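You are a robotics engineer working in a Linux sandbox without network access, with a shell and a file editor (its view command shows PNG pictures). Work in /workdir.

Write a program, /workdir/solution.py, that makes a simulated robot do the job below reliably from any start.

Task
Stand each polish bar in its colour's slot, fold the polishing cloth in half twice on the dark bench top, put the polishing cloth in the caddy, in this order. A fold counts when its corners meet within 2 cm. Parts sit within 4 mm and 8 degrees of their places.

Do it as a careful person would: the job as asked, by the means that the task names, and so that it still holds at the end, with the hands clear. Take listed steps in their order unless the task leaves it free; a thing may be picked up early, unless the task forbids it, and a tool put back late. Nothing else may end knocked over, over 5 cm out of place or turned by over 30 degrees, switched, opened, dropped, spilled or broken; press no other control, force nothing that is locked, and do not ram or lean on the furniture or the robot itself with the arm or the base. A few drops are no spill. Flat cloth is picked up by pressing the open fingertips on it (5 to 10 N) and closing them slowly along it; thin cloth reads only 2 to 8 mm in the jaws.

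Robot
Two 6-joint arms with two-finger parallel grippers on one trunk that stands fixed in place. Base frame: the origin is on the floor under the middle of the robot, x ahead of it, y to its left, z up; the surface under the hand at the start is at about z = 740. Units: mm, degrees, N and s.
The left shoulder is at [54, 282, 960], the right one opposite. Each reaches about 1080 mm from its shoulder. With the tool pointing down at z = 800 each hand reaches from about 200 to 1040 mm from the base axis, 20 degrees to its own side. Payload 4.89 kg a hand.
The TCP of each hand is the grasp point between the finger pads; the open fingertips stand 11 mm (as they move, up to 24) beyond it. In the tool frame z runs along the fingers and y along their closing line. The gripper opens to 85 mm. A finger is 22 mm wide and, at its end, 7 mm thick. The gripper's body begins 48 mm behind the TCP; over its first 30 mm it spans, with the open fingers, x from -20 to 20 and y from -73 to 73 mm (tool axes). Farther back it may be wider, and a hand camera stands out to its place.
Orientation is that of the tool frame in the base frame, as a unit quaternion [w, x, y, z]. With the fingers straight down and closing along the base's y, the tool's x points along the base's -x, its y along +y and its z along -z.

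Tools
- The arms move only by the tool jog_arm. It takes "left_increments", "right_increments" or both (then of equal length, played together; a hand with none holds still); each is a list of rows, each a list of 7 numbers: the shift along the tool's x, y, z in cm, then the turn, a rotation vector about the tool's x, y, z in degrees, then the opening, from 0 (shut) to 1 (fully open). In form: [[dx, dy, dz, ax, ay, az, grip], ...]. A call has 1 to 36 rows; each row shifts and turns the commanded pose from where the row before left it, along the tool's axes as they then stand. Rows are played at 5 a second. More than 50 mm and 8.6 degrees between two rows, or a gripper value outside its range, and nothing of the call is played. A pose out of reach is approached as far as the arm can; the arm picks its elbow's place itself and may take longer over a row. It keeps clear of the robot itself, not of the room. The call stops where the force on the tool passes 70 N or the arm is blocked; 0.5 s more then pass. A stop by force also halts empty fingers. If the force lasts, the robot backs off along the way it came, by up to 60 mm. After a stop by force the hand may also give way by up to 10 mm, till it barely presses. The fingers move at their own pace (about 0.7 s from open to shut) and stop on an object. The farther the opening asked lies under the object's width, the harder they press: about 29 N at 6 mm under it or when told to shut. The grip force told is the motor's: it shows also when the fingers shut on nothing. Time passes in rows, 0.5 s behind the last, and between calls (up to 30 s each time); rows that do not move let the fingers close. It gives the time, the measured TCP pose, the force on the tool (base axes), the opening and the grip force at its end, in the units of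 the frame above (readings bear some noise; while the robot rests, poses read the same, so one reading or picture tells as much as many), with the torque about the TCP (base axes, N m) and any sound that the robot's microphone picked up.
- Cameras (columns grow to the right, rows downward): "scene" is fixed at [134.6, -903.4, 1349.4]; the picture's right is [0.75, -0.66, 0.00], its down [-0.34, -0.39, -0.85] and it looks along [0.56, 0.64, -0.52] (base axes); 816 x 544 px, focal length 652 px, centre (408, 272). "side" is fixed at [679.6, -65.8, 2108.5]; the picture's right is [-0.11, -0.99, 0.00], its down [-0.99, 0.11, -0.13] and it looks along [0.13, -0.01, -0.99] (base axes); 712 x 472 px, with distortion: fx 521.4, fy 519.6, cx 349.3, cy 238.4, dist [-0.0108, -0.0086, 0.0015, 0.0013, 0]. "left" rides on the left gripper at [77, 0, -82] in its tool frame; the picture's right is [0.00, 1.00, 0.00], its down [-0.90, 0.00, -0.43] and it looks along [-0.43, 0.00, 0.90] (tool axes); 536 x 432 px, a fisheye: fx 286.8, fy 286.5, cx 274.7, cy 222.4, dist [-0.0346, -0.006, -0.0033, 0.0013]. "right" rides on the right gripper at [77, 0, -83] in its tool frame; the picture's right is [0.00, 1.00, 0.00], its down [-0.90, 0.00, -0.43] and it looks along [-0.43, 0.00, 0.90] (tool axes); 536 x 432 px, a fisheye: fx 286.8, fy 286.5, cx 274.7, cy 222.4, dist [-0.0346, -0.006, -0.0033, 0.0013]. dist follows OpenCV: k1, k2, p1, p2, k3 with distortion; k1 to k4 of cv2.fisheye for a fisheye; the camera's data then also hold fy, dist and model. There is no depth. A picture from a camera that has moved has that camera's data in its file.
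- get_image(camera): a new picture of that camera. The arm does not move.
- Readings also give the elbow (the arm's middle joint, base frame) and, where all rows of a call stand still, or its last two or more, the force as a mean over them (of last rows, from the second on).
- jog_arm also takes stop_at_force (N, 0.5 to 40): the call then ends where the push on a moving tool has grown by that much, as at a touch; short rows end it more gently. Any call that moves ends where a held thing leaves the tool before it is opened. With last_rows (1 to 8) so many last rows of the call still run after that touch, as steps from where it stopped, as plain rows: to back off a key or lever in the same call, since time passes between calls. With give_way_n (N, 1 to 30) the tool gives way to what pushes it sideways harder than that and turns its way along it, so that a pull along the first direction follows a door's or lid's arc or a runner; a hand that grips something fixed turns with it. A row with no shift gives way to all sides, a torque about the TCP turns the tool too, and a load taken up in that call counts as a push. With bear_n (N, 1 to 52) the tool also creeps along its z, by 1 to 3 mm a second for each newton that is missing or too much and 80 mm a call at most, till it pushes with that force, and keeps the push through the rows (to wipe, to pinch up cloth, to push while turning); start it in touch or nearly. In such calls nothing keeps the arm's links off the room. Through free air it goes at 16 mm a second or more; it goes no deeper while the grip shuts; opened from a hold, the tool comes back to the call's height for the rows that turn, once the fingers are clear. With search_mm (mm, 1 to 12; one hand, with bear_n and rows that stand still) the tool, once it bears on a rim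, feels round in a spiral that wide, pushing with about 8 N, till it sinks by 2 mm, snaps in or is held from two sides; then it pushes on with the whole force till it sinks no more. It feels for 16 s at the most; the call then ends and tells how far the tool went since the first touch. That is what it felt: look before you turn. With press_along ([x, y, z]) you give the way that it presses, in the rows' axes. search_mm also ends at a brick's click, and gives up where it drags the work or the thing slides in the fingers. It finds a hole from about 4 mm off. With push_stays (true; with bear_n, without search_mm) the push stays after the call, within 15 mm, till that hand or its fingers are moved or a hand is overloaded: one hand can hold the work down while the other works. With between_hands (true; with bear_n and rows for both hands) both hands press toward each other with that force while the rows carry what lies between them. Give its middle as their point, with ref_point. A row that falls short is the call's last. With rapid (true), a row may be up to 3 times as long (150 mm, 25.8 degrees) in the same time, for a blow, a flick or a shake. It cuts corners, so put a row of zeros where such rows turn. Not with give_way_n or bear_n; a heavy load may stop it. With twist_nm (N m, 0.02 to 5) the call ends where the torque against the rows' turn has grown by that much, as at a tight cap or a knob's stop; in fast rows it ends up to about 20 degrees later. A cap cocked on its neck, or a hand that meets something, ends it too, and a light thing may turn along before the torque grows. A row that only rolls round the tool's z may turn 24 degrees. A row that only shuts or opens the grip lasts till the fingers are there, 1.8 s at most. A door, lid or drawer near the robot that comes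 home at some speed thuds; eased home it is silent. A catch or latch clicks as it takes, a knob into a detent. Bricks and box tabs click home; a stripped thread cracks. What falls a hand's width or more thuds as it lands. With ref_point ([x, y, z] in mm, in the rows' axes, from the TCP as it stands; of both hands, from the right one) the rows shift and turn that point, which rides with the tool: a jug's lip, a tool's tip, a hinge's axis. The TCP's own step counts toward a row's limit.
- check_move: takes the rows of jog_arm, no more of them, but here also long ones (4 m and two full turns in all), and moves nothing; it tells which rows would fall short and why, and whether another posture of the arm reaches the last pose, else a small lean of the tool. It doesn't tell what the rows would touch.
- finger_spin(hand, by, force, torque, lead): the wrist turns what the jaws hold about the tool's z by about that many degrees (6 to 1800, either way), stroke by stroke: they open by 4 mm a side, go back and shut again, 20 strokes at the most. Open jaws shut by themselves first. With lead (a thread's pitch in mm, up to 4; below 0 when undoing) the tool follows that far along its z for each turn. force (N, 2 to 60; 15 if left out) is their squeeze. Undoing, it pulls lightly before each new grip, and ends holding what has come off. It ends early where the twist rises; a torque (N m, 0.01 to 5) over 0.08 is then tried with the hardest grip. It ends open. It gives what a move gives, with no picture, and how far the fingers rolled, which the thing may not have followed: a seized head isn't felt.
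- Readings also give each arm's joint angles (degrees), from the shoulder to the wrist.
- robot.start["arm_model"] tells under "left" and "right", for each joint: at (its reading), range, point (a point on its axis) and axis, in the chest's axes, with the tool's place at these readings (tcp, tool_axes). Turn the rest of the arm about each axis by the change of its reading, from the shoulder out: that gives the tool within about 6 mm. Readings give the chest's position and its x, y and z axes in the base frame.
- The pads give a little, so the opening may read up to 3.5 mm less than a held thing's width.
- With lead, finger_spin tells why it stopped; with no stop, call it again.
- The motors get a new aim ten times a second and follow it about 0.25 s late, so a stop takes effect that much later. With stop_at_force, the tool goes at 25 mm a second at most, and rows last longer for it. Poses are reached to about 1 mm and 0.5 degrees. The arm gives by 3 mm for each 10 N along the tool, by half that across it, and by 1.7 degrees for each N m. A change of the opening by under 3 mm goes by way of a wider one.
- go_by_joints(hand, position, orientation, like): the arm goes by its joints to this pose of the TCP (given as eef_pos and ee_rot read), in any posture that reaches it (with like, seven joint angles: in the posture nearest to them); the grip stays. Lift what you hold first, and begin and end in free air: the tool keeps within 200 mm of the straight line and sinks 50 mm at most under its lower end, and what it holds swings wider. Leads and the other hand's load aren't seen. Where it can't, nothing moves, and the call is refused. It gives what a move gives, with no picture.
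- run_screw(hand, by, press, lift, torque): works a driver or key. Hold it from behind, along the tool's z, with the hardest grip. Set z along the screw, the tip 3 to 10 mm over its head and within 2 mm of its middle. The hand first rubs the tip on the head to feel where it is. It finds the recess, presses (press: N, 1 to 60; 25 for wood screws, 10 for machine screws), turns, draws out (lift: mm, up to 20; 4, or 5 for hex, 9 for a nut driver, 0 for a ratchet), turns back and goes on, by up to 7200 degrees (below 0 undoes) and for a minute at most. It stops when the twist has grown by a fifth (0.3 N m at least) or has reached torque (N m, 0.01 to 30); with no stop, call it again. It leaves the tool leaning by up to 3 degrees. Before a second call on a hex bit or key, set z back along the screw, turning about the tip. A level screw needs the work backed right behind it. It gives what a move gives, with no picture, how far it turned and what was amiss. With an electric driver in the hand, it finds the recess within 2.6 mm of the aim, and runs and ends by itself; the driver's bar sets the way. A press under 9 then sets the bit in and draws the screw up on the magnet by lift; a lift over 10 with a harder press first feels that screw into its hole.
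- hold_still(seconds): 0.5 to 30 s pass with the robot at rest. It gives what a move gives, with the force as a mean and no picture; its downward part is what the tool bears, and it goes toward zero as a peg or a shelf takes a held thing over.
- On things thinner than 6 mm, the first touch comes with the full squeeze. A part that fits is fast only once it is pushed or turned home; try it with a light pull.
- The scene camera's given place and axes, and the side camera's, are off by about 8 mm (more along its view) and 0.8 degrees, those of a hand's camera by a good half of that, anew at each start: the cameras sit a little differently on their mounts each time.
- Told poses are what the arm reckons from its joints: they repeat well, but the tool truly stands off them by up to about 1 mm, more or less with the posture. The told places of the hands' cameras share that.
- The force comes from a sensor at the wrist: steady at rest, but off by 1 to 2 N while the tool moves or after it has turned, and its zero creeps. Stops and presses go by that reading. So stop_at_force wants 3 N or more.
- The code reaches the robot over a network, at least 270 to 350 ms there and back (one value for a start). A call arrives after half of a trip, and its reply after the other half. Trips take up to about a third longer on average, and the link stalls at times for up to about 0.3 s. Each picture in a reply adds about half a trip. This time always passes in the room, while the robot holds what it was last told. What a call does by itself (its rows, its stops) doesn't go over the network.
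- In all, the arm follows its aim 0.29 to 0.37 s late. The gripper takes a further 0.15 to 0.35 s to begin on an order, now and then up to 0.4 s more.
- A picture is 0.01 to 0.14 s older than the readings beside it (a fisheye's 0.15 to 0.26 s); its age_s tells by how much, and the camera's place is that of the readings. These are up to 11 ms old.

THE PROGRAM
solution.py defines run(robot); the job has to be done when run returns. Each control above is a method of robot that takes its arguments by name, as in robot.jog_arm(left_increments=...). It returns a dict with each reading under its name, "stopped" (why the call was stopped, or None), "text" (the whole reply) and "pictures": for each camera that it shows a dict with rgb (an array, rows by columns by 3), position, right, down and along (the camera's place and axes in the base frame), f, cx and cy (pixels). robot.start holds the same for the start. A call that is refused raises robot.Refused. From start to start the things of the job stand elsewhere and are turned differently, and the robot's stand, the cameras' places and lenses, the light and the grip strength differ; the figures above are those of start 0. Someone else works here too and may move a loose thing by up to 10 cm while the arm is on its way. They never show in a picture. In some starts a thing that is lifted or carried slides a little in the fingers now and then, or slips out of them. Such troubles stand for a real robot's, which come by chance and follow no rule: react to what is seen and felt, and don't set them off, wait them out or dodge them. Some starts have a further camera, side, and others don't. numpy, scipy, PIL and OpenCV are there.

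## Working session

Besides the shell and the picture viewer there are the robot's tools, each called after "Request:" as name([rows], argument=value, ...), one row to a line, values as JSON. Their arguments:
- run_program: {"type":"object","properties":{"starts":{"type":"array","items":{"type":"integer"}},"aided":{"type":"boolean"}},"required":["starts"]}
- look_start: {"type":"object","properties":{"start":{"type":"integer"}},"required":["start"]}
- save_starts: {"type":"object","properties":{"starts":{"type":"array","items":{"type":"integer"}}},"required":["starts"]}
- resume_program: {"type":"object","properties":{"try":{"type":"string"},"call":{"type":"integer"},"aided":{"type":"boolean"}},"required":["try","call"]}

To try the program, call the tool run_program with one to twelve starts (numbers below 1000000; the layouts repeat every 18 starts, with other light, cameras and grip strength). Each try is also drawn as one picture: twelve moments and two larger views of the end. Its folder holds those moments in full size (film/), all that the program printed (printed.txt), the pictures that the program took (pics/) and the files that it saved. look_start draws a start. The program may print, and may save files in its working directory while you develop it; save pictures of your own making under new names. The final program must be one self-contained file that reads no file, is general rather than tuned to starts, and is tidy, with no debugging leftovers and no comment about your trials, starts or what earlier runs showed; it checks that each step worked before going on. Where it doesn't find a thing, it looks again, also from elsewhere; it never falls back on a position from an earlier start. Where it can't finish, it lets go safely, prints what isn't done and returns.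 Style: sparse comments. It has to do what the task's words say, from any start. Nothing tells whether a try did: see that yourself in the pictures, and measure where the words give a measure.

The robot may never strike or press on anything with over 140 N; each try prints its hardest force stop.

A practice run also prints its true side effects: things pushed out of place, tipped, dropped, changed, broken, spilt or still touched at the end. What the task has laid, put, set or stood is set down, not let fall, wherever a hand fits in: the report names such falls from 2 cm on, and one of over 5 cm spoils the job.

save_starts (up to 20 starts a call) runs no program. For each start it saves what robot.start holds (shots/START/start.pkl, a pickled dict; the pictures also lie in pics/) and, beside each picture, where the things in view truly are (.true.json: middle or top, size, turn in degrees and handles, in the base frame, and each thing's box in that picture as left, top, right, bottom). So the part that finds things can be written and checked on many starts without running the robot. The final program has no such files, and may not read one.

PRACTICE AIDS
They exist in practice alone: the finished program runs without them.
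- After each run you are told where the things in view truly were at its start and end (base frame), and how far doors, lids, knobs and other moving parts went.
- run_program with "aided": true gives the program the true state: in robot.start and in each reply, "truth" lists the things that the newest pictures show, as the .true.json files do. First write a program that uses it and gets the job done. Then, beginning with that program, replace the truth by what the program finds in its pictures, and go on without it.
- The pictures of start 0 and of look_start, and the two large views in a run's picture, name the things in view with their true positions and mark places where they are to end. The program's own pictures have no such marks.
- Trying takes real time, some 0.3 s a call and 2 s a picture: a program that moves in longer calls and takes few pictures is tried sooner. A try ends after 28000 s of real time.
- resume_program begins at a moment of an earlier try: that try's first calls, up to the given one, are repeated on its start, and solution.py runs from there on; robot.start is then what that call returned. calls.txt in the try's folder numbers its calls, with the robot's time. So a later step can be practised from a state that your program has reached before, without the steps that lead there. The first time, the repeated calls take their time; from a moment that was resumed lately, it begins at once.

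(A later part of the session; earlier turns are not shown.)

```bash
cd /workdir; cat src/f_cloth.py
```

```text
# ---------------------------------------------------------------- handling the cloth

CLOTH = np.array([298.0, 328.0])
OVERHANG = 21.0  # the cloth is slid this far past the bench's edge, where the jaws can take it flat
TOE_IN, TAKING, LANDING, TRAILING = 15.0, 65.0, 55.0, -40.0
OUTWARD, BEHIND, INWARD = 1, 0, -1  # where the hand's camera is


class Mishap(Exception):
    """The cloth has left a hand, or an arm did not get to its place."""


def holding(hand, point, roll=0.0, opening=0.0, turned=0.0, lean=TOE_IN, camera=OUTWARD):
    """The pose with the fingertips at this point, swung forward by roll or as far as the reach needs."""
    side = camera * SIDE[hand]
    yaw, options = turned - 90 * side, []
    for tilt in range(0, max(int(70 - roll), 1), 3):
        axes = turn([0, -tilt, 0]) @ tool(yaw, lean, roll * side)
        options.append(np.append(pose(point - tip_length(opening) * axes[:, 2], *angles_of(axes, yaw)), opening))
        if reach_margin(hand, options[-1]) > 3:
            break
    return max(options, key=lambda p: reach_margin(hand, p))


class Cloth:
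    def __init__(self, bench):
        self.bench, self.arms, self.edge = bench, bench.arms, bench.edge
        self.holders, self.near = [], None
        self.side = -np.sign(bench.caddy.centre[1])
        self.inner, self.outer = HANDS[::-1] if self.side > 0 else HANDS

    def middle(self, span, y=0.0):
        """The place nearest to y at which two hands this far apart work clear of the caddy."""
        least = (self.side * self.bench.caddy.corners()[:, 1]).max() + 115 + span / 2
        return self.side * max(least, min(self.side * y, 300 - span / 2))

    def tips(self, hand):
        return self.arms.pose[hand][:3] + tip_length(self.arms.width(hand)) * self.arms.axes(hand)[:, 2]

    def holds(self, hand):
        return 0.6 < self.arms.width(hand) < 20

    def follow(self, *steps, **options):
        """Moves the hands through the steps together, and makes sure that they still hold the cloth."""
        stop = self.arms.move({hand: [step[hand] for step in steps] for hand in steps[0]}, **options)
        held, self.holders = self.holders, list(filter(self.holds, self.holders))
        if held != self.holders:
            note('SLIP', held, self.holders)
            raise Mishap
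        return stop

    def approach(self, goals):
        self.arms.travel(goals, 860, park=not self.holders)
        if any(dist(self.arms.pose[hand][:3], goal[:3]) > 15 for hand, goal in goals.items()):
            note('SHORT', goals)
            raise Mishap

    def shape(self, views):
        x, y = max(self.near[0], self.edge), self.near[1]
        shape = Shape(views, Plan((self.edge - 80, y - 400), (x + 420, y + 400), 1.5))
        draw_shape(self, shape, views)
        return shape

    def search(self):
        self.let_go(self.holders)
        for offset in (None, (0, 0, 0), (40, 80, 30)):
            if offset:
                self.bench.survey(SURVEY[:2] + SURVEY[-1:], offset)
            shape, self.bench.views = Shape(self.bench.views, Plan((self.edge - 40, -750), (1350, 750), 4)), []
            if shape.found:
                self.near = shape.near()
                return
        raise Failure("the cloth was not found")

    def look(self, hands=HANDS, width=300.0, depths=(-0.5,)):
        """The cloth as seen from over its front side, moved on by the depths as shares of the camera's height."""
        height, aside = (320, max(width / 2 - 60, 90)) if len(hands) > 1 else (440, -15)
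        for _ in range(4):
            if self.near is None:
                self.search()
            views, before = [], self.near
            for depth in depths:
                roll = max(-40 * depth, 0)
                x, z = min(before[0] + depth * height + 1.6 * roll, 880), BENCH + height - 92
                goals = {h: holding(h, (x, before[1] + SIDE[h] * aside, z), roll, 85, lean=5) for h in hands}
                self.arms.travel(goals, park=not self.holders)
                views += [self.arms.look(hand) for hand in hands]
            shape = self.shape(views)
            self.near = shape.near() if shape.found else None
            if shape.found and abs(self.near[0] - before[0] - 25) < 100 and abs(self.near[1] - before[1]) < 70:
                return shape
        raise Failure("the cloth could not be made out")

    def tow(self, spots, pivot, goal, turned=None):
        """Slides the cloth under the fingertips till the pivot is at the goal; a hand that holds it goes along."""
        arms, along = self.arms, {}
        opening, camera = (85, BEHIND) if turned is not None and len(spots) == 1 else (0, OUTWARD)
        turned = turned or 0.0
        for hand in self.holders:
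            start = self.tips(hand)
            span = start[:2] + (goal[0] - pivot[0], 0) - goal
            along[hand] = start, at(goal + unit(span) * min(np.linalg.norm(span), dist(start[:2], pivot)), start[2])

        def step(t, z):
            spin, poses = turn(t * turned * UP)[:2, :2], {}
            for hand, spot in spots.items():
                x, y = pivot + t * (goal - pivot) + spin @ (spot - pivot)
                poses[hand] = holding(hand, (max(x, self.edge + 14), y, BENCH + z[hand]), 0, opening, (t - 0.5) * turned, 0, camera)
            return poses

        def level(z):
            return dict.fromkeys(spots, z)

        self.approach(step(0, level(75)))
        self.follow(step(0, level(18)), step=20)
        rest = {hand: arms.force(hand)[2] for hand in spots}
        self.follow(step(0, level(1)), step=5)
        z = {hand: 1 - np.clip(0.3 * (5 - arms.force(hand)[2] + rest[hand]), -8, 3) for hand in spots}
        note('press', *z.values())
        self.follow(*(step(t, z) | {h: holding(h, a + t * (b - a), TRAILING) for h, (a, b) in along.items()}
                      for t in np.linspace(0, 1, 2 + int(abs(turned) / 10))), step=13, spin=4)
        self.follow(step(1, level(70)), step=24)
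        self.near = self.near + goal - pivot

    def clamp(self, ys, **posture):
        """Shuts the jaws flat on the cloth where it stands out over the edge; returns whether all of them hold it."""
        def step(x, height, opening, roll=TAKING):
            return {hand: holding(hand, (self.edge + x, y, BENCH + height), roll, opening, **posture) for hand, y in ys.items()}

        self.approach(step(-60, 110, 70, 30))
        self.follow(step(-70, 6, 70))
        if not self.follow(step(-3, 6, 70), step=14):
            self.follow(step(-3, 6, 0), least=6)
            dbg(self.arms, ys)
            if all(map(self.holds, ys)):
                self.holders += list(ys)
                return True
            self.follow(step(-3, 6, 40), least=4)
        self.follow(step(-70, 6, 40), step=14)
        return False

    def let_go(self, hands, opening=16):
        """Opens the jaws a little and draws them off the cloth the way they point."""
        hands, self.holders = list(hands), [hand for hand in self.holders if hand not in hands]
        steps = [{}, {}, {}]
        for hand in hands:
            back = -tool(self.arms.pose[hand][3], 0, self.arms.pose[hand][5])[:, 2]
            lift, away = 0.3 * opening * np.hypot(*back[:2]) * UP, 30 * unit(back * (1, 1, 0.4))
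            for step, offset in zip(steps, (lift, lift + away, lift + 1.3 * away + 60 * UP)):
                step[hand] = np.append(shifted(self.arms.pose[hand], offset), opening)
        for step in steps * bool(hands):
            if self.follow(step, step=20, least=4):
                self.follow(step, step=10)

    def line(self, x, height, span, roll=0.0, y=None):
        """Both hands side by side."""
        y = self.middle(span) if y is None else y
        return {h: holding(h, (self.edge + x, y + SIDE[h] * span / 2, BENCH + height), roll) for h in HANDS}

    def draw_on(self, span, length, far):
        """Lets the cloth hang before the bench and draws it over the edge, which smooths its free end."""
        self.follow(self.line(-70, length + 25, span), self.line(-70, 130, span), self.line(far, 110, span, TRAILING / 2), step=26)
        self.near = np.array([self.edge + 10, self.middle(span)])

    def lay_down(self, span, far):
        self.follow(self.line(far + 45, 55, span, TRAILING), self.line(far + 70, 11, span, TRAILING), step=18)

    def lay_from_one(self):
        """Hangs the cloth over the bench and draws it out."""
        hand, = self.holders
        start, run = np.array([self.edge + 20, self.middle(300) - 90 * SIDE[hand]]), np.array([330, 240 * SIDE[hand]])
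        here = self.tips(hand)
        self.arms.travel({OTHER[hand]: parked(OTHER[hand], 90 * SIDE[hand])}, park=False)
        if here[2] < BENCH + 100:
            self.follow({hand: holding(hand, here + (10, 0, 70), 40)}, {hand: holding(hand, at(here + (50, 0, 0), BENCH + 300))}, step=30)
        self.follow(*({hand: holding(hand, at(start + t * run, BENCH + 450 - 370 * t), TRAILING * t)} for t in (0, 0.33, 0.67, 1)), step=30)
        self.near = start + 0.2 * run

    def lay_from_two(self):
        """Stretches the cloth between the hands and lays it out; the hand that has held it longer lets go."""
        here = {hand: self.tips(hand) for hand in HANDS}
        span = max(dist(here["left"][:2], here["right"][:2]) - 8, 110)
        y = (here["left"][1] + here["right"][1]) / 2
        lifted = {h: holding(h, at(here[h], BENCH + 110), 40 * (h == self.holders[1])) for h in HANDS}
        self.follow(lifted, self.line(40, 370, span, y=y), step=28)
        self.follow(self.line(40, 370, 430, y=y), step=2.5, stop_at_force=4)
        span = dist(*map(self.tips, HANDS)) - 10
        length = float(np.interp(span, (200, 270, 310, 370), (340, 315, 290, 250)))
        note('stretched', span + 10)
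        self.follow(self.line(40, 370, span, y=y), step=10)
        self.draw_on(span, length, length - 95)
        self.lay_down(span, length - 95)
        self.let_go(self.holders[:1], 30)

    def spread(self):
        """Takes the tip that trails behind, hand after hand, till two neighbouring corners are held and the cloth lies open."""
        laid = not self.holders
        for _ in range(70):
            try:
                if self.holders and not laid:
                    self.lay_from_two() if len(self.holders) > 1 else self.lay_from_one()
                hand, laid = OTHER[self.holders[0]] if self.holders else self.outer, True
                shape = self.look([hand])
                corners, flaws = shape.front()
                if flaws.max() < 25 and 270 < dist(*corners) < 350 and shape.area > 0.7 * CLOTH.prod():
                    return self.let_go(self.holders, 30)
                tip = shape.extreme(180 - 10 * SIDE[hand])
                goal = np.array([self.edge - OVERHANG - 3, self.middle(0, tip[1])])
                for holder in self.holders:
                    goal[1] += SIDE[hand] * max(130 - SIDE[hand] * (goal[1] - self.tips(holder)[1]), 0)
                if abs(tip[0] - goal[0]) > 8 or abs(tip[1] - goal[1]) > 30:
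                    self.tow({hand: shape.inside((max(tip[0] + 50, self.edge + 25), tip[1]), 14)}, tip, goal)
                else:
                    laid = not self.clamp({hand: shape.inside((self.edge - 10, tip[1]), 10)[1]})
            except Mishap:
                laid = False
        raise Failure("the cloth could not be spread out")

    def present(self, width, length, overhang=OVERHANG, leeway=3):
        """Slides the cloth's front side out over the edge; returns its corners and their flaws, or None."""
        least, out = np.inf, self.edge - overhang
        for attempt in range(7):
            corners, flaws = self.look(width=width).front()
            across, pivot, least = corners[0] - corners[1], corners.mean(0), np.minimum(least, flaws)
            note('front', corners, flaws, TC())
            if flaws.max() > 35 or abs(np.linalg.norm(across) - width) > 45:
                return None
            goal = np.array([out, self.middle(width - 60, pivot[1])])
            short, slack = corners[:, 0] - out + 0.5, min(leeway + attempt, 6)
            if np.abs(short).max() < slack and abs(pivot[1] - goal[1]) < 20:
                return corners, least
            if short.min() < -slack:  # cloth buckles when pushed, so it is drawn back by its far part
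                depth, goal[0] = min(length - 70, 220), out + 14
            else:
                depth, goal[0] = max(55, self.edge + 25 - corners[:, 0].min()), out + 6 * (short.max() > 20)
            onward = depth * heading(bearing(across) - 90)[:2]
            spots = {h: corner + onward - 35 * SIDE[h] * unit(across) for h, corner in zip(HANDS, corners)}
            self.tow(spots if width > 220 else {self.inner: pivot + onward}, pivot, goal, 90 - bearing(across))
        return None

    def fold(self, width, length=None, tolerance=np.inf):
        """Takes the front side, draws the cloth onto the bench and brings that side back onto the trailing one.

        Returns the cloth's width and length, or None. Where corners are flawed, the cloth is only turned over."""
        front = self.present(width, length or CLOTH[0], OVERHANG if length else OVERHANG - 4)
        if front is None:
            return None
        corners, flaws = front
        width = dist(*corners)
        length = length or CLOTH[int(width < CLOTH.mean())]
        ys = {hand: corner[1] - SIDE[hand] * (19 + 1.3 * max(flaw - 7, 0)) for hand, corner, flaw in zip(HANDS, corners, flaws)}
        if not self.clamp(ys):
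            return None
        offsets = np.array([self.tips(hand)[:2] for hand in HANDS]) - corners - (2, 0)
        note('offsets', offsets)
        span, y, run = ys["left"] - ys["right"], np.mean(list(ys.values())), length - 2 * offsets[:, 0].mean()
        self.follow(self.line(5, 45, span, 55, y), self.line(30, 130, span, 25, y), self.line(30, length, span), step=26)
        self.draw_on(span, length, length - 48)
        self.follow(self.line(48 + run / 2, 10 + 0.4 * run, span), step=20)
        shape = self.shape([self.arms.look(hand) for hand in HANDS])
        if not shape.found:
            raise Mishap
        ends, end_flaws = shape.front()
        note('ends', ends, end_flaws, width, dist(*ends), TC())
        if max(*flaws, *end_flaws, abs(dist(*ends) - width) / 2) > tolerance:
            self.lay_down(span, length - 55)
            self.let_go(HANDS, 30)
            return None
        goals = (ends + offsets).mean(0) + np.outer((1, -1), unit(np.subtract(*(ends + offsets)))) * span / 2
        self.follow(*({h: holding(h, at(goal + (ahead * run, 0), BENCH + 11 + rise * run), roll) for h, goal in zip(HANDS, goals)}
                      for ahead, rise, roll in ((0.45, 0.39, 5), (0.3, 0.31, 30), (0.12, 0.15, 50), (0, 0, LANDING))), step=14)
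        dbg(self.arms, HANDS)
        self.let_go(HANDS)
        self.near = ends.mean(0)
        return width, length

    def check_fold(self, width, length):
        """The cloth's shape if it lies halved with no layer standing out, else None."""
        shape = self.look(width=width, depths=(0, length / 640))
        return shape if shape.fills(width, length / 2) else None

    def fold_strip(self, shape):
        """Turns the once folded cloth end on and folds it again."""
        (width, length), angle = shape.box()
        degrees = self.side * (wrap(45 - self.side * angle, 180) - 45)
        if abs(degrees) > 25:
            goal, back = np.array([self.edge + length / 2 + 8, self.middle(180)]), turn(-degrees * UP)[:2, :2]
            self.tow({hand: shape.centre + SIDE[hand] * back @ (115 * self.side, 42) for hand in HANDS}, shape.centre, goal, degrees)
            self.near = goal - (length / 2, 0)
        return self.fold(width, length)

    def turn_crease_to_front(self, shape):
        goal = np.array([self.edge + 120, self.middle(110, shape.centre[1])])
        self.tow({self.inner: shape.centre}, shape.centre, goal, 180)
        self.near = goal - (80, 0)

    def pinch_up(self, shape):
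        """Lifts the cloth off the caddy by a spot that is clear of its walls."""
        hand, caddy = self.inner, self.bench.caddy
        points = shape.plan.points(BENCH + CADDY_FLOOR)[shape.depth > 0]
        room = np.maximum(caddy.gap(points), (TRAY / 2 - np.abs(caddy.local(points)[:, :2] - (TRAY_X, 0))).min(1))
        spot = points[(np.minimum(shape.depth[shape.depth > 0], 50) + 2 * np.minimum(room, 70)).argmax()]

        def above(height, opening):
            return {hand: holding(hand, spot + height * UP, 0, opening, lean=0, camera=BEHIND)}

        self.approach(above(110, 60))
        self.follow(above(-12, 60), step=5, stop_at_force=5)
        self.arms.go(hand, np.append(self.arms.pose[hand], 0), least=14, bear_n=8)
        self.holders = [hand] * self.holds(hand)
        self.follow(above(150, 0), above(400, 0), step=24)

    def lay_in_tray(self, length):
        """Swings the cloth round and trails it over the caddy's wall; hanging free, its layers would part."""
        bench, hand = self.bench, self.inner
        way = max(wrap(bench.caddy.yaw + np.array([90, -90])), key=lambda a: self.side * heading(a)[1])

        def held(point, roll, turned=way):
            return {hand: holding(hand, point, roll, 0, turned, 0, INWARD)}

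        def before(ahead, height):
            return bench.tray() + (ahead + OVERHANG + 6 - length / 2) * heading(way) + height * UP

        here = self.tips(hand)
        foot = at(here + (100, 0, 0), BENCH + 78)
        swing = bearing(foot - before(230, 0))
        self.follow(held(here + (8, 0, 35), 55, 0),
                    *(held(foot - (58 + 20 * t) * heading(t * swing), 35, t * swing) for t in np.linspace(0, 1, 10)),
                    held(before(240, 70), 35, swing), held(before(180, 70), 35), step=12, spin=5)
        self.follow(held(before(120, 70), 35), held(before(55, 64), 30), held(before(12, 38), 30), held(before(0, 20), 26), step=12)
        self.follow(held(before(0, 10), 26), step=5, stop_at_force=6)
        self.let_go([hand], 22)

    def put_away(self, width, length):
        """Returns whether the cloth lies folded in the tray; if it lies there badly, it is taken out again."""
        bench, hand = self.bench, self.inner
        locate_caddy(bench, hand)
        front = self.present(width, length, OVERHANG + 2, 5)
        if front is None or not self.clamp({hand: front[0][:, 1].mean()}, lean=0, camera=INWARD):
            return False
        with contextlib.suppress(Mishap):
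            self.lay_in_tray(length)
        self.near = None
        for _ in range(3):
            view, tray = locate_caddy(bench, hand), bench.tray()
            shape = Shape([view], Plan(tray[:2] - 240, tray[:2] + 240, 1.5), tray[2] + 8)
            if not shape.found or bench.caddy.gap(shape.plan.points(tray[2])[shape.depth > 0]).min() > 40:
                return False
            beyond = np.abs((shape.outline - tray[:2]) @ bench.caddy.axes[:2, :2]) - TRAY / 2
            note('IN TRAY', beyond.max(), TC(), gaps())
            if beyond.max() < 2 and shape.fills(width, length, 5) and not FORCE_REDO.pop():
                return True
            self.pinch_up(shape)
            if self.holders:
                return False
        raise Failure("the cloth lies untidily in the caddy")

    def while_folded(self, size, step):
        """Tries the step a few times, as long as the cloth is seen to lie folded."""
        for _ in range(3):
            shape = self.check_fold(*size)
            try:
                result = shape and step(shape)
            except Mishap:
                result = None
            if result or self.holders or shape is None:
                return result
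        return None

    def finish(self, strip):
        note('FOLD1', self.arms.robot.n)
        square = self.while_folded(strip, self.fold_strip)
        note('FOLD2', self.arms.robot.n, square)
        shape = square and self.check_fold(*square)
        if not shape:
            return False
        width, length = square
        self.turn_crease_to_front(shape)
        return self.while_folded(square, lambda _: self.put_away(width, length / 2))

    def pack(self):
        for attempt in range(9):
            self.spread()
            note('OPEN', self.arms.robot.n, TC())
            try:
                strip = self.fold(CLOTH.mean(), tolerance=11 + attempt)
                if strip and self.finish(strip):
                    return
            except Mishap:
                pass
        raise Failure("the cloth could not be folded")
```

```bash
cd /workdir; cat src/a_geom.py src/c_arms.py
```

```text
"""Pack the polishing kit: bars into their slots, cloth spread, folded twice and laid in the caddy."""
import contextlib
import itertools

import cv2
import numpy as np
from scipy import ndimage
from scipy.optimize import least_squares, linear_sum_assignment
from scipy.spatial.transform import Rotation

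HANDS = ("left", "right")
UP = np.array([0.0, 0.0, 1.0])
BENCH = 740.0

COLOURS = ("black", "brown", "white", "green", "blue", "red")
TONES = {  # log(red / green), log(blue / green) and their spreads
    "black": (0.05, -0.03, 0.12, 0.12), "brown": (0.38, -0.36, 0.09, 0.15), "white": (0.03, -0.07, 0.11, 0.14),
    "green": (-0.48, -0.45, 0.24, 0.24), "blue": (-0.31, 0.42, 0.2, 0.26), "red": (1.02, -0.1, 0.42, 0.24),
    "wood": (0.29, -0.42, 0.16, 0.22), "bench": (0.0, 0.0, 0.08, 0.1),
}

BAR, BAR_ROUNDING = np.array([36.0, 26.0, 75.0]), 2.5
CADDY = np.array([274.0, 224.0, 36.0])  # its x points to the row of slots
CADDY_FLOOR = 8.0
TRAY_X, TRAY = -23.0, np.array([212.0, 208.0])
SLOT_X, SLOT = 109.5, np.array([39.0, 29.0])
SLOT_YS = 35.0 * np.arange(2.5, -3, -1)


class Failure(Exception):
    pass


# ---------------------------------------------------------------- geometry

def unit(v):
    v = np.asarray(v, float)
    return v / np.maximum(np.linalg.norm(v, axis=-1, keepdims=True), 1e-9)


def heading(degrees):
    a = np.radians(degrees)
    return np.array([np.cos(a), np.sin(a), 0.0])


def bearing(v):
    return float(np.degrees(np.arctan2(v[1], v[0])))


def wrap(degrees, period=360.0):
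    return (degrees + period / 2) % period - period / 2


def dist(a, b):
    return float(np.linalg.norm(np.asarray(a, float) - b))


def at(xy, z):
    return np.array([xy[0], xy[1], z], float)


def turn(vector):
    return Rotation.from_rotvec(vector, degrees=True).as_matrix()


def rotvec(R):
    return Rotation.from_matrix(R).as_rotvec(degrees=True)


def tool(yaw=0.0, lean=0.0, roll=0.0):
    """Fingers down, the camera looking along heading yaw; lean swings them toward it, roll to its left."""
    return turn(yaw * UP) @ turn([roll, 0, 0]) @ turn([0, -lean, 0]) @ np.diag([-1.0, 1.0, -1.0])


def tip_length(width):
    return float(np.interp(width, [0, 20, 42, 60, 85], [24, 23.6, 21.6, 18.5, 11]))


def box_points(xs, ys, zs):
    return np.array(list(itertools.product(xs, ys, zs)), float)


# ---------------------------------------------------------------- pictures

class View:
    """A picture of a hand camera with the tool pose at which it was taken."""

    def __init__(self, hand, picture, tcp, axes, width, error):
        self.hand, self.tcp, self.axes, self.width = hand, tcp, axes, width
        self.rgb = np.ascontiguousarray(picture["rgb"], np.uint8)
        self.focal = np.array([picture["f"], picture.get("fy", picture["f"])])
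        self.centre = np.array([picture["cx"], picture["cy"]])
        self.fisheye = picture.get("model") == "fisheye"
        self.k = np.array(picture.get("dist", np.zeros(5)), float)
        frame = np.column_stack([picture["right"], picture["down"], picture["along"]])
        self.told = np.array(picture["position"], float), Rotation.from_matrix(frame).as_matrix()
        self.correct(error)
        self.colour = cv2.GaussianBlur(self.rgb.astype(np.float32), (0, 0), 0.7)
        self.tones = self._tones()
        self._maps = {}

    def corrected(self, error):
        position, frame = self.told
        return position + frame @ error[:3], frame @ turn(error[3:])

    def correct(self, error):
        self.position, self.frame = self.corrected(error)
        self.clear = self._clear_mask()

    def _radius(self, theta):
        t = theta * theta
        return theta * (1 + t * (self.k[0] + t * (self.k[1] + t * (self.k[2] + t * self.k[3]))))

    def project(self, points, pose=None):
        position, frame = pose or (self.position, self.frame)
        c = (np.asarray(points, float) - position) @ frame
        r = np.maximum(np.hypot(c[..., 0], c[..., 1]), 1e-9)
        theta = np.minimum(np.arctan2(r, c[..., 2]), 1.5)
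        radius = self._radius(theta) if self.fisheye else np.tan(theta)
        return self.centre + self.focal * c[..., :2] * (radius / r)[..., None]

    def local_rays(self, pixels):
        m = (np.asarray(pixels, float) - self.centre) / self.focal
        r = np.maximum(np.hypot(m[..., 0], m[..., 1]), 1e-9)
        theta = r.copy() if self.fisheye else np.arctan(r)
        for _ in range(8 * self.fisheye):
            theta += r - self._radius(theta)
        return np.concatenate([m * (np.sin(theta) / r)[..., None], np.cos(theta)[..., None]], -1)

    def rays(self, pixels):
        return self.local_rays(pixels) @ self.frame.T

    def on_level(self, pixels, z):
        d = self.rays(pixels)
        return self.position + d * ((z - self.position[2]) / np.minimum(d[..., 2], -1e-3))[..., None]

    def outline(self, points):
        """Pixel outline of the convex hull of the points."""
        a, b = np.triu_indices(len(points), 1)
        t = np.linspace(0, 1, 5)[:, None, None]
        pixels = self.project(points[a] * t + points[b] * (1 - t)).reshape(-1, 2)
        return cv2.convexHull(np.round(pixels).astype(np.int32))

    def _clear_mask(self):
        clear = np.zeros(self.rgb.shape[:2], np.uint8)
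        cv2.circle(clear, self.centre.astype(int).tolist(), int(0.99 * self.focal[0]), 1, -1)
        w, tip = self.width / 2, tip_length(self.width)
        parts = [box_points((-38, 32), (-40, 40), (-70, -52))]
        for s in (-1, 1):
            parts.append(box_points((-13, 13), (s * (w - 1), s * (w + 16)), (tip + 1.5, tip - 42)))
            parts.append(np.vstack([box_points((-19, 19), (s * w, s * (w + 33)), (tip - 30, tip - 50)),
                                    box_points((-22, 22), (s * 8, s * 76), (-62, -72))]))
        for part in parts:
            cv2.fillConvexPoly(clear, self.outline(self.tcp + part @ self.axes.T), 0)
        return clear

    def _tones(self):
        """Red and blue against green, and lightness, as logarithms relative to the bench top."""
        log = np.log(self.colour + 4)
        pixels = self.project(Plan((660, -560), (1020, 560), 8).points(BENCH))
        seen = self.sample(log, pixels)[self.sees(pixels)]
        seen = seen[(np.ptp(seen, axis=1) < 0.25) & (seen.mean(1) > 4.0)]
        log -= np.median(seen, 0) if len(seen) > 20 else np.float32(4.95)
        return np.dstack([log[..., 0] - log[..., 1], log[..., 2] - log[..., 1], log.mean(2)])

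    def likeness(self, name):
        """How much each pixel looks like the named colour, from 0 to 1."""
        if name not in self._maps:
            red, blue, light = np.moveaxis(self.tones, -1, 0)
            if name == "cloth":
                value = np.clip((-blue - np.maximum(1.5 * red, -3 * red)) / 0.36, 0, 1) * (light > -1.3)
            else:
                r, b, r_spread, b_spread = TONES[name]
                value = np.exp(-0.5 * (((red - r) / r_spread) ** 2 + ((blue - b) / b_spread) ** 2) ** 2)
            if name == "black":
                value *= np.clip((-light - 0.15) / 0.35, 0, 1)
            elif name == "white":
                value *= np.clip((light - 1.5 * blue - 0.08) / 0.22, 0, 1)
            self._maps[name] = value.astype(np.float32)
        return self._maps[name]

    def forget(self):
        self._maps.clear()

    def sample(self, image, pixels):
        flat = np.asarray(pixels, np.float32).reshape(-1, 2)
        padded = np.pad(flat, ((0, 1024 - len(flat) % 1024), (0, 0))).reshape(-1, 1024, 2)
        values = cv2.remap(image, padded, None, cv2.INTER_LINEAR, borderValue=0)
        values = values.reshape(-1, *image.shape[2:])[:len(flat)]
        return values.reshape(*np.shape(pixels)[:-1], *image.shape[2:])

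    def sees(self, pixels):
        return self.sample(self.clear * 255, pixels) > 250


class Plan:
    """A raster over the bench as seen from above: rows run along x, columns along y."""

    def __init__(self, low, high, step):
        self.low, self.step = np.array(low, float), step
        self.xy = np.stack(np.meshgrid(*(np.arange(a, b, step) for a, b in zip(low, high)), indexing="ij"), -1)
        self.shape = self.xy.shape[:2]

    def points(self, z):
        return np.concatenate([self.xy, np.full((*self.shape, 1), z)], -1)

    def place(self, col_row):
        return self.low + np.asarray(col_row, float)[..., ::-1] * self.step

    def cell(self, xy):
        return ((np.asarray(xy, float)[..., :2] - self.low) / self.step)[..., ::-1]


# ---------------------------------------------------------------- arms

SIDE = {"left": 1.0, "right": -1.0}
OTHER = {"left": "right", "right": "left"}
SHOULDER = {hand: np.array([60.0, 420.0 * side, 960.0]) for hand, side in SIDE.items()}
TRAVEL_Z, REACH = 925.0, 985.0


def pose(point, yaw=0.0, lean=0.0, roll=0.0):
    return np.array([*point, yaw, lean, roll], float)


def shifted(p, offset):
    return p + np.array([*offset, 0, 0, 0])


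def raised(p, z):
    return shifted(p, (0, 0, max(z - p[2], 0)))


def parked(hand, yaw):
    return pose((560, 480 * SIDE[hand], 1000), np.clip(yaw, -90, 90))


def angles_of(axes, near_yaw=0.0):
    yaw, roll, pitch = Rotation.from_matrix(axes @ tool()).as_euler("ZXY", degrees=True)
    return near_yaw + wrap(yaw - near_yaw), -pitch, roll


def reach_margin(hand, p):
    """Millimetres of stretch, or degrees of joint travel, that the arm has left at this pose."""
    side, axes = SIDE[hand], tool(*p[3:6])
    wrist = p[:3] - 242 * axes[:, 2] - SHOULDER[hand]
    azimuth = bearing(wrist) + side * np.degrees(np.arcsin(min(134 / np.hypot(*wrist[:2]), 1)))
    normal = heading(azimuth + 90)
    link = unit(np.cross(axes[:, 2], normal))
    stretch = np.linalg.norm((wrist - 100 * link) @ np.column_stack([heading(azimuth), UP]))
    spin = np.degrees(np.arctan2(axes[:, 1] @ link, -axes[:, 0] @ link))
    tilt = np.degrees(np.arcsin(abs(axes[:, 2] @ normal)))
    return min(800 - stretch, stretch - 210, 160 - abs(spin), 165 - abs(p[3] - azimuth), 65 - tilt)


def reaches(hand, *poses):
    return all(reach_margin(hand, p) > 0 for p in poses)


class Arms:
    """Moves the hands through poses (x, y, z, yaw, lean, roll); a seventh number is the opening in mm."""

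    def __init__(self, robot):
        self.robot = robot
        self.errors = {hand: np.zeros(6) for hand in HANDS}
        self.pose = {hand: np.zeros(6) for hand in HANDS}
        self._note(robot.start, {})
        self.opening = {hand: min(self.width(hand), 85.0) for hand in HANDS}

    def _note(self, reply, near_yaws):
        self.reply = reply
        for hand in HANDS:
            w, *vector = reply[hand + "_ee_rot"]
            axes = Rotation.from_quat([*vector, w]).as_matrix()
            self.pose[hand] = pose(reply[hand + "_eef_pos"], *angles_of(axes, near_yaws.get(hand, self.pose[hand][3])))

    def width(self, hand):
        return float(self.reply[hand + "_gripper_width"])

    def force(self, hand):
        return np.array(self.reply[hand + "_wrist_force"], float)

    def axes(self, hand):
        return tool(*self.pose[hand][3:])

    def move(self, paths, step=42.0, spin=8.0, least=1, **options):
        """Plays the hands' paths together; returns why the robot stopped early, or None."""
        now = {hand: np.append(self.pose[hand], self.opening[hand]) for hand in paths}
        rows, yaws = {hand: [] for hand in paths}, {hand: [] for hand in paths}
        for k in range(max(map(len, paths.values()))):
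            goals = {hand: np.append(path[min(k, len(path) - 1)], now[hand][6])[:7] for hand, path in paths.items()}
            count = int(np.ceil(max(least, *(dist(goals[h][:3], now[h][:3]) / step for h in paths),
                                    *(np.abs(goals[h] - now[h])[3:6].sum() / spin for h in paths))))
            for hand in paths:
                for a, b in itertools.pairwise(np.linspace(now[hand], goals[hand], count + 1)):
                    axes = tool(*a[3:6])
                    rows[hand].append([*((b - a)[:3] @ axes / 10), *rotvec(axes.T @ tool(*b[3:6])), np.clip(b[6] / 85, 0, 1)])
                    yaws[hand].append(b[3])
            now = goals
        total = len(next(iter(rows.values())))
        for part in np.array_split(np.arange(total), -(-total // 36)):
            chunk = {hand: np.array(rows[hand])[part] for hand in paths}
            reply = self.robot.jog_arm(**{h + "_increments": c.tolist() for h, c in chunk.items()}, **options)
            self._note(reply, {hand: (self.pose[hand][3] + yaws[hand][part[-1]]) / 2 for hand in paths})
            self.opening.update({hand: 85 * c[-1, 6] for hand, c in chunk.items()})
            if self.reply["stopped"]:
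                return self.reply["stopped"]
        return None

    def go(self, hand, *path, **options):
        return self.move({hand: path}, **options)

    def grip(self, hand, opening):
        return self.go(hand, np.append(self.pose[hand], opening))

    def route(self, hand, goal, height=TRAVEL_Z):
        """Up, across and down to the goal; the high parts are drawn in where the arm is too short."""
        corners = []
        for end in (self.pose[hand], goal):
            corner = raised(end[:6], height)
            for _ in range(40):
                if reaches(hand, corner):
                    break
                corner = shifted(corner, -4 * heading(bearing(corner[:3] - SHOULDER[hand])))
            corners.append(np.append(corner, end[6:]))
        return [*corners, goal]

    def travel(self, goals, height=TRAVEL_Z, park=True, **options):
        goals = dict(goals)
        if park and len(goals) == 1:
            (hand, goal), = goals.items()
            idle = OTHER[hand]
            if SIDE[idle] * (self.pose[idle][1] - goal[1]) < 420:
                goals[idle] = parked(idle, self.pose[idle][3])
        for retry in (True, False):
            stop = self.move({hand: self.route(hand, goal, height) for hand, goal in goals.items()}, **options)
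            short = any(dist(self.pose[hand][:3], goal[:3]) > 25 for hand, goal in goals.items())
            if not (retry and short and "blocked" in (stop or "blocked")):
                return stop
            note('UNTANGLE', stop)
            self.move({hand: [shifted(self.pose[hand], (0, 90 * SIDE[hand], 30))] for hand in goals})

    def look(self, hand):
        picture = self.robot.get_image(camera=hand)["pictures"][hand]
        return View(hand, picture, self.pose[hand][:3].copy(), self.axes(hand), self.width(hand), self.errors[hand])
```

```bash
cd /workdir; cat src/b_fit.py; cat dev/m10.py dev/snap.sh dev/rep.py dev/lg.sh dev/sub.py
```

```text
# ---------------------------------------------------------------- rigid things

class Box:
    """A rigid thing with the edges by which it is fitted to pictures."""

    def __init__(self, name, size, centre, axes, spacing, rounding=0.0):
        self.name, self.size, self.centre, self.axes = name, size, np.array(centre, float), axes
        self.rounding, self.quality, self.frame = rounding, 0.0, np.eye(3)
        self.edges = []
        for k in range(3):
            i, j = (k + 1) % 3, (k + 2) % 3
            for a, b in itertools.product((-1, 1), repeat=2):
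                n, m = a * np.eye(3)[i], b * np.eye(3)[j]
                self.add_edge((n + m) * size / 2, np.eye(3)[k] * size, spacing, n, m)

    def add_edge(self, middle, span, spacing, face, other_face):
        count = max(int(np.linalg.norm(span) / spacing), 3)
        for t in (np.arange(count) + 0.5) / count - 0.5:
            self.edges.append([middle + 0.88 * t * span, unit(span), face, other_face])

    @property
    def yaw(self):
        return bearing(self.axes[:, 0])

    def world(self, local):
        return self.centre + np.asarray(local, float) @ self.axes.T

    def local(self, points):
        return (np.asarray(points, float) - self.centre) @ self.axes

    def corners(self):
        return self.world(box_points(*[(-s / 2, s / 2) for s in self.size]))

    def gap(self, points):
        return np.linalg.norm(np.maximum(np.abs(self.local(points)) - self.size / 2, 0), axis=-1)

    def hides(self, eye, points):
        start, half = self.local(eye), self.size / 2 + 1.0
        run = self.local(points) - start
        run[np.abs(run) < 1e-6] = 1e-6
        t0, t1 = (-half - start) / run, (half - start) / run
        enter, leave = np.minimum(t0, t1).max(-1), np.maximum(t0, t1).min(-1)
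        return (enter < leave) & (enter < 0.985) & (leave > 0)

    def moved(self, change):
        return self.centre + self.frame @ change[:3], turn(self.frame @ change[3:]) @ self.axes


def make_bar(name, centre, axes):
    return Box(name, BAR, centre, axes, 3.5, BAR_ROUNDING)


def make_caddy(xy, yaw):
    caddy = Box("wood", CADDY, at(xy, BENCH + CADDY[2] / 2), turn(yaw * UP), 9)
    openings = [((TRAY_X, 0), TRAY, 12)] + [((SLOT_X, y), SLOT, 6) for y in SLOT_YS]
    for middle, size, spacing in openings:
        for k, side in itertools.product((0, 1), (-1, 1)):
            offset = np.eye(3)[k] * side * size[k] / 2
            caddy.add_edge(at(middle, CADDY[2] / 2) + offset, np.eye(3)[1 - k] * size[1 - k], spacing, UP, UP)
    foot_of_labels = np.array([TRAY_X + TRAY[0] / 2, 0, CADDY_FLOOR - CADDY[2] / 2])
    caddy.add_edge(foot_of_labels, TRAY[1] * heading(90), 6, heading(180), heading(180))
    return caddy


def visible_edges(view, box, others, outline_only=False):
    """Points on the box's edges that the view shows: (model points, pixels, outward normals, on outline)."""
    local, along, face, other_face = np.moveaxis(np.array(box.edges), 1, 0)
    sight = unit(box.local(view.position) - local)
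    facing = np.stack([(sight * face).sum(1), (sight * other_face).sum(1)])
    outline = (facing.max(0) > 0.08) & (facing.min(0) < -0.03)
    keep = outline.copy() if outline_only else outline | (facing.min(0) > 0.12)
    bulge = unit(face * np.abs(facing[1])[:, None] + other_face * np.abs(facing[0])[:, None])
    local = local + box.rounding * (bulge - face - other_face)
    points = box.world(local)
    pixels = view.project(points)
    normal = unit(view.project(box.world(local + along)) - pixels)[:, ::-1] * [1, -1]
    inward = view.project(box.world(local - face - other_face)) - pixels
    normal *= np.where((inward * normal).sum(1) > 0, -1, 1)[:, None]
    keep &= view.sees(pixels) & (np.linalg.norm(points - view.position, axis=1) < 620)
    for other in others:
        if other is not box and not (other.name == "wood" and lies_in_tray(box, other)):
            keep &= ~other.hides(view.position, points)
    return local[keep], pixels[keep], normal[keep], outline[keep]


def edge_marks(view, box, others, reach, by_likeness):
    """Where the picture shows the box's edges: (model points, picture normals, offsets, found, on outline)."""
    edges = visible_edges(view, box, others, by_likeness)
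    steps = np.arange(-reach - 1.5, reach + 1.6, 0.5)
    line = edges[1][:, None] + edges[2][:, None] * steps[:, None]
    keep = view.sees(line).all(1)
    local, pixels, normal, outline, line = (part[keep] for part in (*edges, line))
    if by_likeness:
        profile = view.sample(view.likeness(box.name), line)
        strength, floor = profile[:, :-4] - profile[:, 4:], 0.15
    else:
        profile = view.sample(view.colour, line)
        strength, floor = np.linalg.norm(profile[:, :-2] - profile[:, 2:], axis=-1)[:, 1:-1], 4.0
    steps = steps[2:-2]
    best = (strength * np.exp(-0.5 * (steps / (1.2 * reach)) ** 2))[:, 1:-1].argmax(1) + 1
    before, peak, after = (strength[np.arange(len(best)), best + d] for d in (-1, 0, 1))
    shift = np.clip(0.5 * (after - before) / np.maximum(2 * peak - before - after, 1e-6), -1, 1)
    found = (peak > floor) & (np.abs(shift) < 1)
    return local, normal, (pixels * normal).sum(1) + steps[best] + 0.5 * shift, found, outline


def snap(view, box, others, changes):
    """Applies that one of the changes which lays the box's edges best on the picture's."""
    local, _, normal, _ = visible_edges(view, box, others)
    if len(local):
        poses = [box.moved(change) for change in changes]
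        pixels = view.project([centre + local @ axes.T for centre, axes in poses])
        step = view.sample(view.colour, pixels + 1.5 * normal) - view.sample(view.colour, pixels - 1.5 * normal)
        score = (np.minimum(np.linalg.norm(step, axis=-1), 35) * view.sees(pixels)).mean(1)
        box.centre, box.axes = poses[score.argmax()]


def lies_in_tray(box, caddy):
    return bool((np.abs(caddy.local(box.centre)[:2] - (TRAY_X, 0)) < TRAY / 2).all())


STANDING = np.array([30, 30, 0, 0, 0, 30.0])
LOOSE = np.array([15, 15, 15, 15, 15, 15.0])
ROUGH = ((10, True), (5, True), (2.5, False), (1.5, False))
FINE = ((3, False), (1.5, False))


def fit_boxes(views, boxes, others=(), stages=ROUGH, freedom=STANDING, errors=None):
    """Moves the boxes onto their edges in the views; with errors, also corrects the cameras' mounts."""
    free = np.flatnonzero(freedom)
    spread = np.concatenate([np.tile([5, 5, 5, 0.5, 0.5, 0.5], 2 * (errors is not None)), np.tile(freedom[free], len(boxes))])
    first = 12 * (errors is not None)
    for reach, by_likeness in stages:
        marks = []
        for view in views:
            parts = [edge_marks(view, box, [*boxes, *others], reach, by_likeness) for box in boxes]
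            owner = np.concatenate([np.full(p[3].sum(), k) for k, p in enumerate(parts)])
            marks.append((view, owner, *(np.concatenate([p[i][p[3]] for p in parts]) for i in range(3))))

        def poses(x):
            changes = np.zeros((len(boxes), 6))
            changes[:, free] = x[first:].reshape(len(boxes), -1)
            return [box.moved(change) for box, change in zip(boxes, changes)]

        def residuals(x):
            centres, axes = map(np.array, zip(*poses(x)))
            out = [0.3 * x / spread]
            for view, owner, local, normal, offset in marks:
                pose = view.corrected(x[:12].reshape(2, 6)[HANDS.index(view.hand)]) if first else None
                points = centres[owner] + np.einsum("nij,nj->ni", axes[owner], local)
                out.append((view.project(points, pose) * normal).sum(1) - offset)
            return np.concatenate(out)

        x = np.zeros(len(spread))
        if first:
            x[:12] = np.concatenate([errors[hand] for hand in HANDS])
        x = least_squares(residuals, x, loss="cauchy", f_scale=0.3 * reach, max_nfev=12, x_scale=spread, ftol=1e-4).x
        for box, pose in zip(boxes, poses(x)):
            box.centre, box.axes = pose
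        if first:
            errors.update(zip(HANDS, x[:12].reshape(2, 6)))
            for view in views:
                view.correct(errors[view.hand])
    for box in boxes:
        box.quality = fit_quality(views, box, [*boxes, *others])


def fit_quality(views, box, others):
    """Share of the visible outline that lies on an edge, times how well the colour inside agrees."""
    hits, inside = [], []
    for view in views:
        local, normal, offset, found, outline = edge_marks(view, box, others, 2.5, False)
        if outline.any():
            miss = np.abs((view.project(box.world(local)) * normal).sum(1) - offset)
            hits.append((found & (miss < 1.3))[outline])
            inset = local[outline] - 4 * np.sign(local[outline]) * (np.abs(local[outline]) > box.size / 2 - 2.5)
            inside.append(view.sample(view.likeness(box.name), view.project(box.world(inset))))
    if sum(map(len, hits)) < 12:
        return 0.0
    return float(np.concatenate(hits).mean() * min(1, np.concatenate(inside).mean() / 0.55))


def agreement(views, name, points, others=()):
    """Mean likeness over the views of points shaped (..., samples, 3); nearer views count more."""
    total, weights = 0.0, 0.0
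    for view in views:
        pixels = view.project(points)
        weight = view.sees(pixels) * np.minimum(1, (300 / np.linalg.norm(points - view.position, axis=-1)) ** 3)
        for other in others:
            weight = weight * ~other.hides(view.position, points)
        total = total + (weight * view.sample(view.likeness(name), pixels)).sum(-1)
        weights = weights + weight.sum(-1)
    return total / (weights + 0.08 * points.shape[-2])


def within_cloth(views, points, others=()):
    """Whether every view of a point shows cloth there."""
    seen, inside = np.zeros(points.shape[:-1], int), np.ones(points.shape[:-1], bool)
    for view in views:
        pixels = view.project(points)
        sees = view.sees(pixels)
        for other in others:
            sees &= ~other.hides(view.position, points)
        seen += sees
        inside &= ~sees | (view.sample(view.likeness("cloth"), pixels) > 0.5)
    return inside & (seen > 0)


def peaks(score, count, radius):
    tops = np.argwhere((score == ndimage.maximum_filter(score, radius)) & (score > 0.12))
    return sorted(map(tuple, tops), key=lambda cell: -score[cell])[:count]


RESTS = (np.eye(3), turn([0, 90, 0]), turn([90, 0, 0]))


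def find_bar(views, name, others, near=None, rests=RESTS[:1]):
    """Places within reach where the bar of this colour may be, the likeliest first."""
    plan = Plan((570, -720), (1150, 680), 6) if near is None else Plan(near[:2] - 150, near[:2] + 150, 5)
    caddy = next((box for box in others if box.name == "wood"), None)
    bars = [box for box in others if box is not caddy]
    results = []
    for rest in rests:
        height = np.abs(rest[2]) @ BAR
        levels = BENCH + height * np.array([0.95, 0.8, 0.55, 0.3])
        score = agreement(views, name, np.stack([plan.points(z) for z in levels], -2))
        score -= ndimage.uniform_filter(score, int(130 / plan.step))
        score *= np.min([np.linalg.norm(plan.xy - shoulder[:2], axis=-1) for shoulder in SHOULDER.values()], 0) < REACH
        for cell in peaks(score, 5, int(40 / plan.step)):
            bar = make_bar(name, at(plan.xy[cell], BENCH + height / 2), rest)
            if caddy and caddy.gap(at(bar.centre, BENCH + 10)) == 0:
                bar.centre[2] += CADDY_FLOOR
            shifts = box_points(np.arange(-16, 17, 4), np.arange(-16, 17, 4), [0]) * (1 if rest is RESTS[0] else 1.5)
            inner = box_points(*[np.linspace(3 - s / 2, s / 2 - 3, 3) for s in BAR]) @ rest.T
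            turns = np.array([turn(a * UP) for a in range(0, 180, 12)])
            points = bar.centre + shifts[:, None, None] + np.einsum("aij,nj->ani", turns, inner)
            fits = ndimage.uniform_filter1d(agreement(views, name, points), 2, axis=1, mode="wrap")
            i, a = np.unravel_index(fits.argmax(), fits.shape)
            bar.centre, bar.axes = bar.centre + shifts[i], turns[a] @ rest
            if all(dist(bar.centre, other.centre) > 20 for other in bars):
                bar.quality = fits.max()
                results.append((bar, fits.max() * score[cell]))
    return [bar for bar, _ in sorted(results, key=lambda r: -r[1])]


def find_caddy(views):
    """Finds the square wooden tray, then on which of its sides the slots are."""
    plan = Plan((520, -800), (1300, 760), 6)
    wood, bench = (agreement(views, name, plan.points(BENCH + 22)[..., None, :]) for name in ("wood", "bench"))
    grid = (np.indices((65, 65)).transpose(1, 2, 0) - 32) * plan.step
    matches = []
    for yaw in range(0, 90, 5):
        beyond = np.abs(grid @ turn(yaw * UP)[:2, :2]).max(-1) - CADDY[1] / 2
        inner, ring = beyond < 0, (beyond > 8) & (beyond < 30)
        score = cv2.filter2D(wood - bench, -1, inner / inner.sum() - ring / ring.sum())
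        matches.append((score.max(), yaw, *plan.xy.reshape(-1, 2)[score.argmax()]))
    score, yaw, *xy = max(matches)
    if score < 0.6:
        return None
    band = box_points(np.arange(80, 137, 4), np.arange(-104, 105, 4), [12])
    choices = [make_caddy(xy - TRAY_X * heading(a)[:2], a) for a in wrap(yaw + np.arange(0, 360, 90))]
    for choice in choices:
        fit_boxes(views, [choice], stages=((12, True),) + ROUGH[:3])
    note('caddy choices', score, *choices)
    return max(choices, key=lambda c: c.quality + sum(agreement(views, name, c.world(band)) for name in ("green", "blue", "red")))


def slot_colours(views, caddy):
    marks = box_points((86.5, 133), (-9, 0, 9), [CADDY[2] / 2])
    points = caddy.world(marks + np.outer(SLOT_YS, [0, 1, 0])[:, None])
    votes = np.array([agreement(views, name, points) for name in COLOURS])
    names, slots = linear_sum_assignment(-votes)
    return {COLOURS[n]: SLOT_YS[s] for n, s in zip(names, slots)}


def refit_bar(views, bar, others, turns=(0, 30, 60, 90, 120, 150)):
    """The best of several fits that begin at different turns."""
    fits = [make_bar(bar.name, bar.centre, turn(a * UP) @ bar.axes) for a in turns]
    for fit in fits:
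        fit_boxes(views, [fit], others)
        if fit.quality > 0.9:
            break
    return max(fits, key=lambda fit: fit.quality)
def snapshot(c, tag):
    c.arms.look(c.inner)
    note('SNAP', tag, 'w', c.arms.width(c.inner), (TC() - TC()[0]).astype(int), TC()[0] - c.tips(c.inner), gaps())
H, FWD, ROLL, R = 78, 42, 35, 58
def main(robot):
    arms, bench = resume(robot, '025_start1005')
    c = Cloth(bench); hand = c.inner; c.near = np.array([bench.edge - 20, 15.0])
    width, length = 166.9, 148.6
    c.clamp({hand: 17.4}, lean=0, camera=INWARD)
    here, free = c.tips(hand), length - OVERHANG
    way = max(wrap(bench.caddy.yaw + np.array([90, -90])), key=lambda a: c.side * heading(a)[1])
    def held(point, roll, turned=0.0):
        return {hand: holding(hand, point, roll, 0, turned, 0, INWARD)}
    def inside(ahead, height):
        return bench.tray() + (ahead + length / 2 - free + 6) * heading(way) + height * UP
    foot = at(here + (FWD + R, 0, 0), BENCH + H)
    swing = bearing(foot - inside(230, 0))
    c.follow(held(here + (8, 0, 35), 55), held(foot - (R, 0, 0), ROLL), step=12); snapshot(c, 'up')
    for part in np.array_split(np.linspace(0, 1, 10)[1:], 3):
        c.follow(*(held(foot - (R + 20 * t) * heading(t * swing), ROLL, t * swing) for t in part), step=12, spin=5); snapshot(c, 'turn')
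    for k, p in enumerate([held(inside(240, H - 8), ROLL, swing), held(inside(180, H - 8), ROLL, way), held(inside(120, H - 8), ROLL, way), held(inside(55, 64), 30, way), held(inside(12, 38), 30, way), held(inside(0, 20), 26, way)]):
        c.follow(p, step=12, spin=5); snapshot(c, k)
    c.follow(held(inside(0, 10), 26, way), step=5, stop_at_force=6)
    c.let_go([hand], 22)
    locate_caddy(bench, hand)
    note('SNAP end', gaps())
#!/bin/sh
cd /workdir; date; d=$(ls -d runs/* | tail -1); grep -a "SNAP\|front\|Trace\|Error" $d/log.txt | sed 's/^ *# SNAP //' | cut -c1-200; python3 - $d <<'P'
import sys
exec(open('/workdir/dev/off.py').read())
V=loadrun(sys.argv[1]); ims=[]
for n in list(V)[-12:]:
    im=big(V[n],0.5)[::-1,::-1].copy(); cv2.putText(im,f'{n}',(3,16),0,.55,(255,255,255),2); ims.append(im)
grid(ims,4)
P
import sys,glob,re
for d in sorted(glob.glob(f'/workdir/runs/{sys.argv[1]}_start*'),key=lambda s:int(s.split('start')[-1])):
    L=open(d+'/log.txt').read().split('\n'); out=[]; n=0
    for l in L:
        m=re.match(r'\[(\d+)\]',l); n=m[1] if m else n
        if 'left the tool' in l and m and l.split()[2]==l.split('(')[-1][0]: out.append(f'slip@{n}')
        if 'blocked' in l and m: out.append(f'BLOCK@{n}')
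        l=l.strip()[2:] if l.strip().startswith('#') else ''
        if l.startswith('BARS DONE'): out.append(f'|bars{n}|')
        if l.startswith('found'): out.append('f:'+l.split()[1].split('[')[0])
        if l.startswith('stretched'): out.append('s'+l.split()[1][:3])
        if l.startswith('OPEN'): out.append(f'OPEN{n}')
        if l.startswith(('SLIP','SHORT','UNTANGLE','RELOCATED','Traceback')): out.append(l.split()[0]+f'@{n}')
        if l.startswith('front'): out.append('.')
        if l.startswith('ends'): out.append('e'+'/'.join(str(round(float(x))) for x in re.search(r'\]\] \[(.*?)\]',l)[1].split(',')))
        if l.startswith('CHECK'):
            g=sorted(int(x) for x in re.findall(r'\d\d:(\d+)',l)); m=re.match(r'CHECK \[.*?\] \[(.*?)\] (\S+)',l)
            out.append(f"C({m[1].replace(' ','')} {m[2]} g{g[1] if g[2]>100 else g[-1]})")
        if l.startswith('IN TRAY'): out.append('TRAY'+l.split()[2][:5])
    print(d.split('start')[-1],f'n={n}',' '.join(out).replace('. .','..').replace('. .','..'))
#!/bin/sh
# lg.sh dir [from-pattern]
sed -n "/${2:-.}/,\$p" /workdir/runs/$1/log.txt | grep "#" | grep -v "press\|INTOOL\|# shape" | sed 's/, /,/g; s/\.0\b//g; s/^ *# //' | cut -c1-${W:-170}
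def sub(p,*pairs):
    s=open(p).read()
    for a,b in pairs:
        assert s.count(a)==1,(p,a,s.count(a))
        s=s.replace(a,b)
    open(p,'w').write(s)
def between(p,a,b,new):
    s=open(p).read(); i=s.index(a); j=s.index(b,i) if b else len(s)
    open(p,'w').write(s[:i]+new+s[j:])
```

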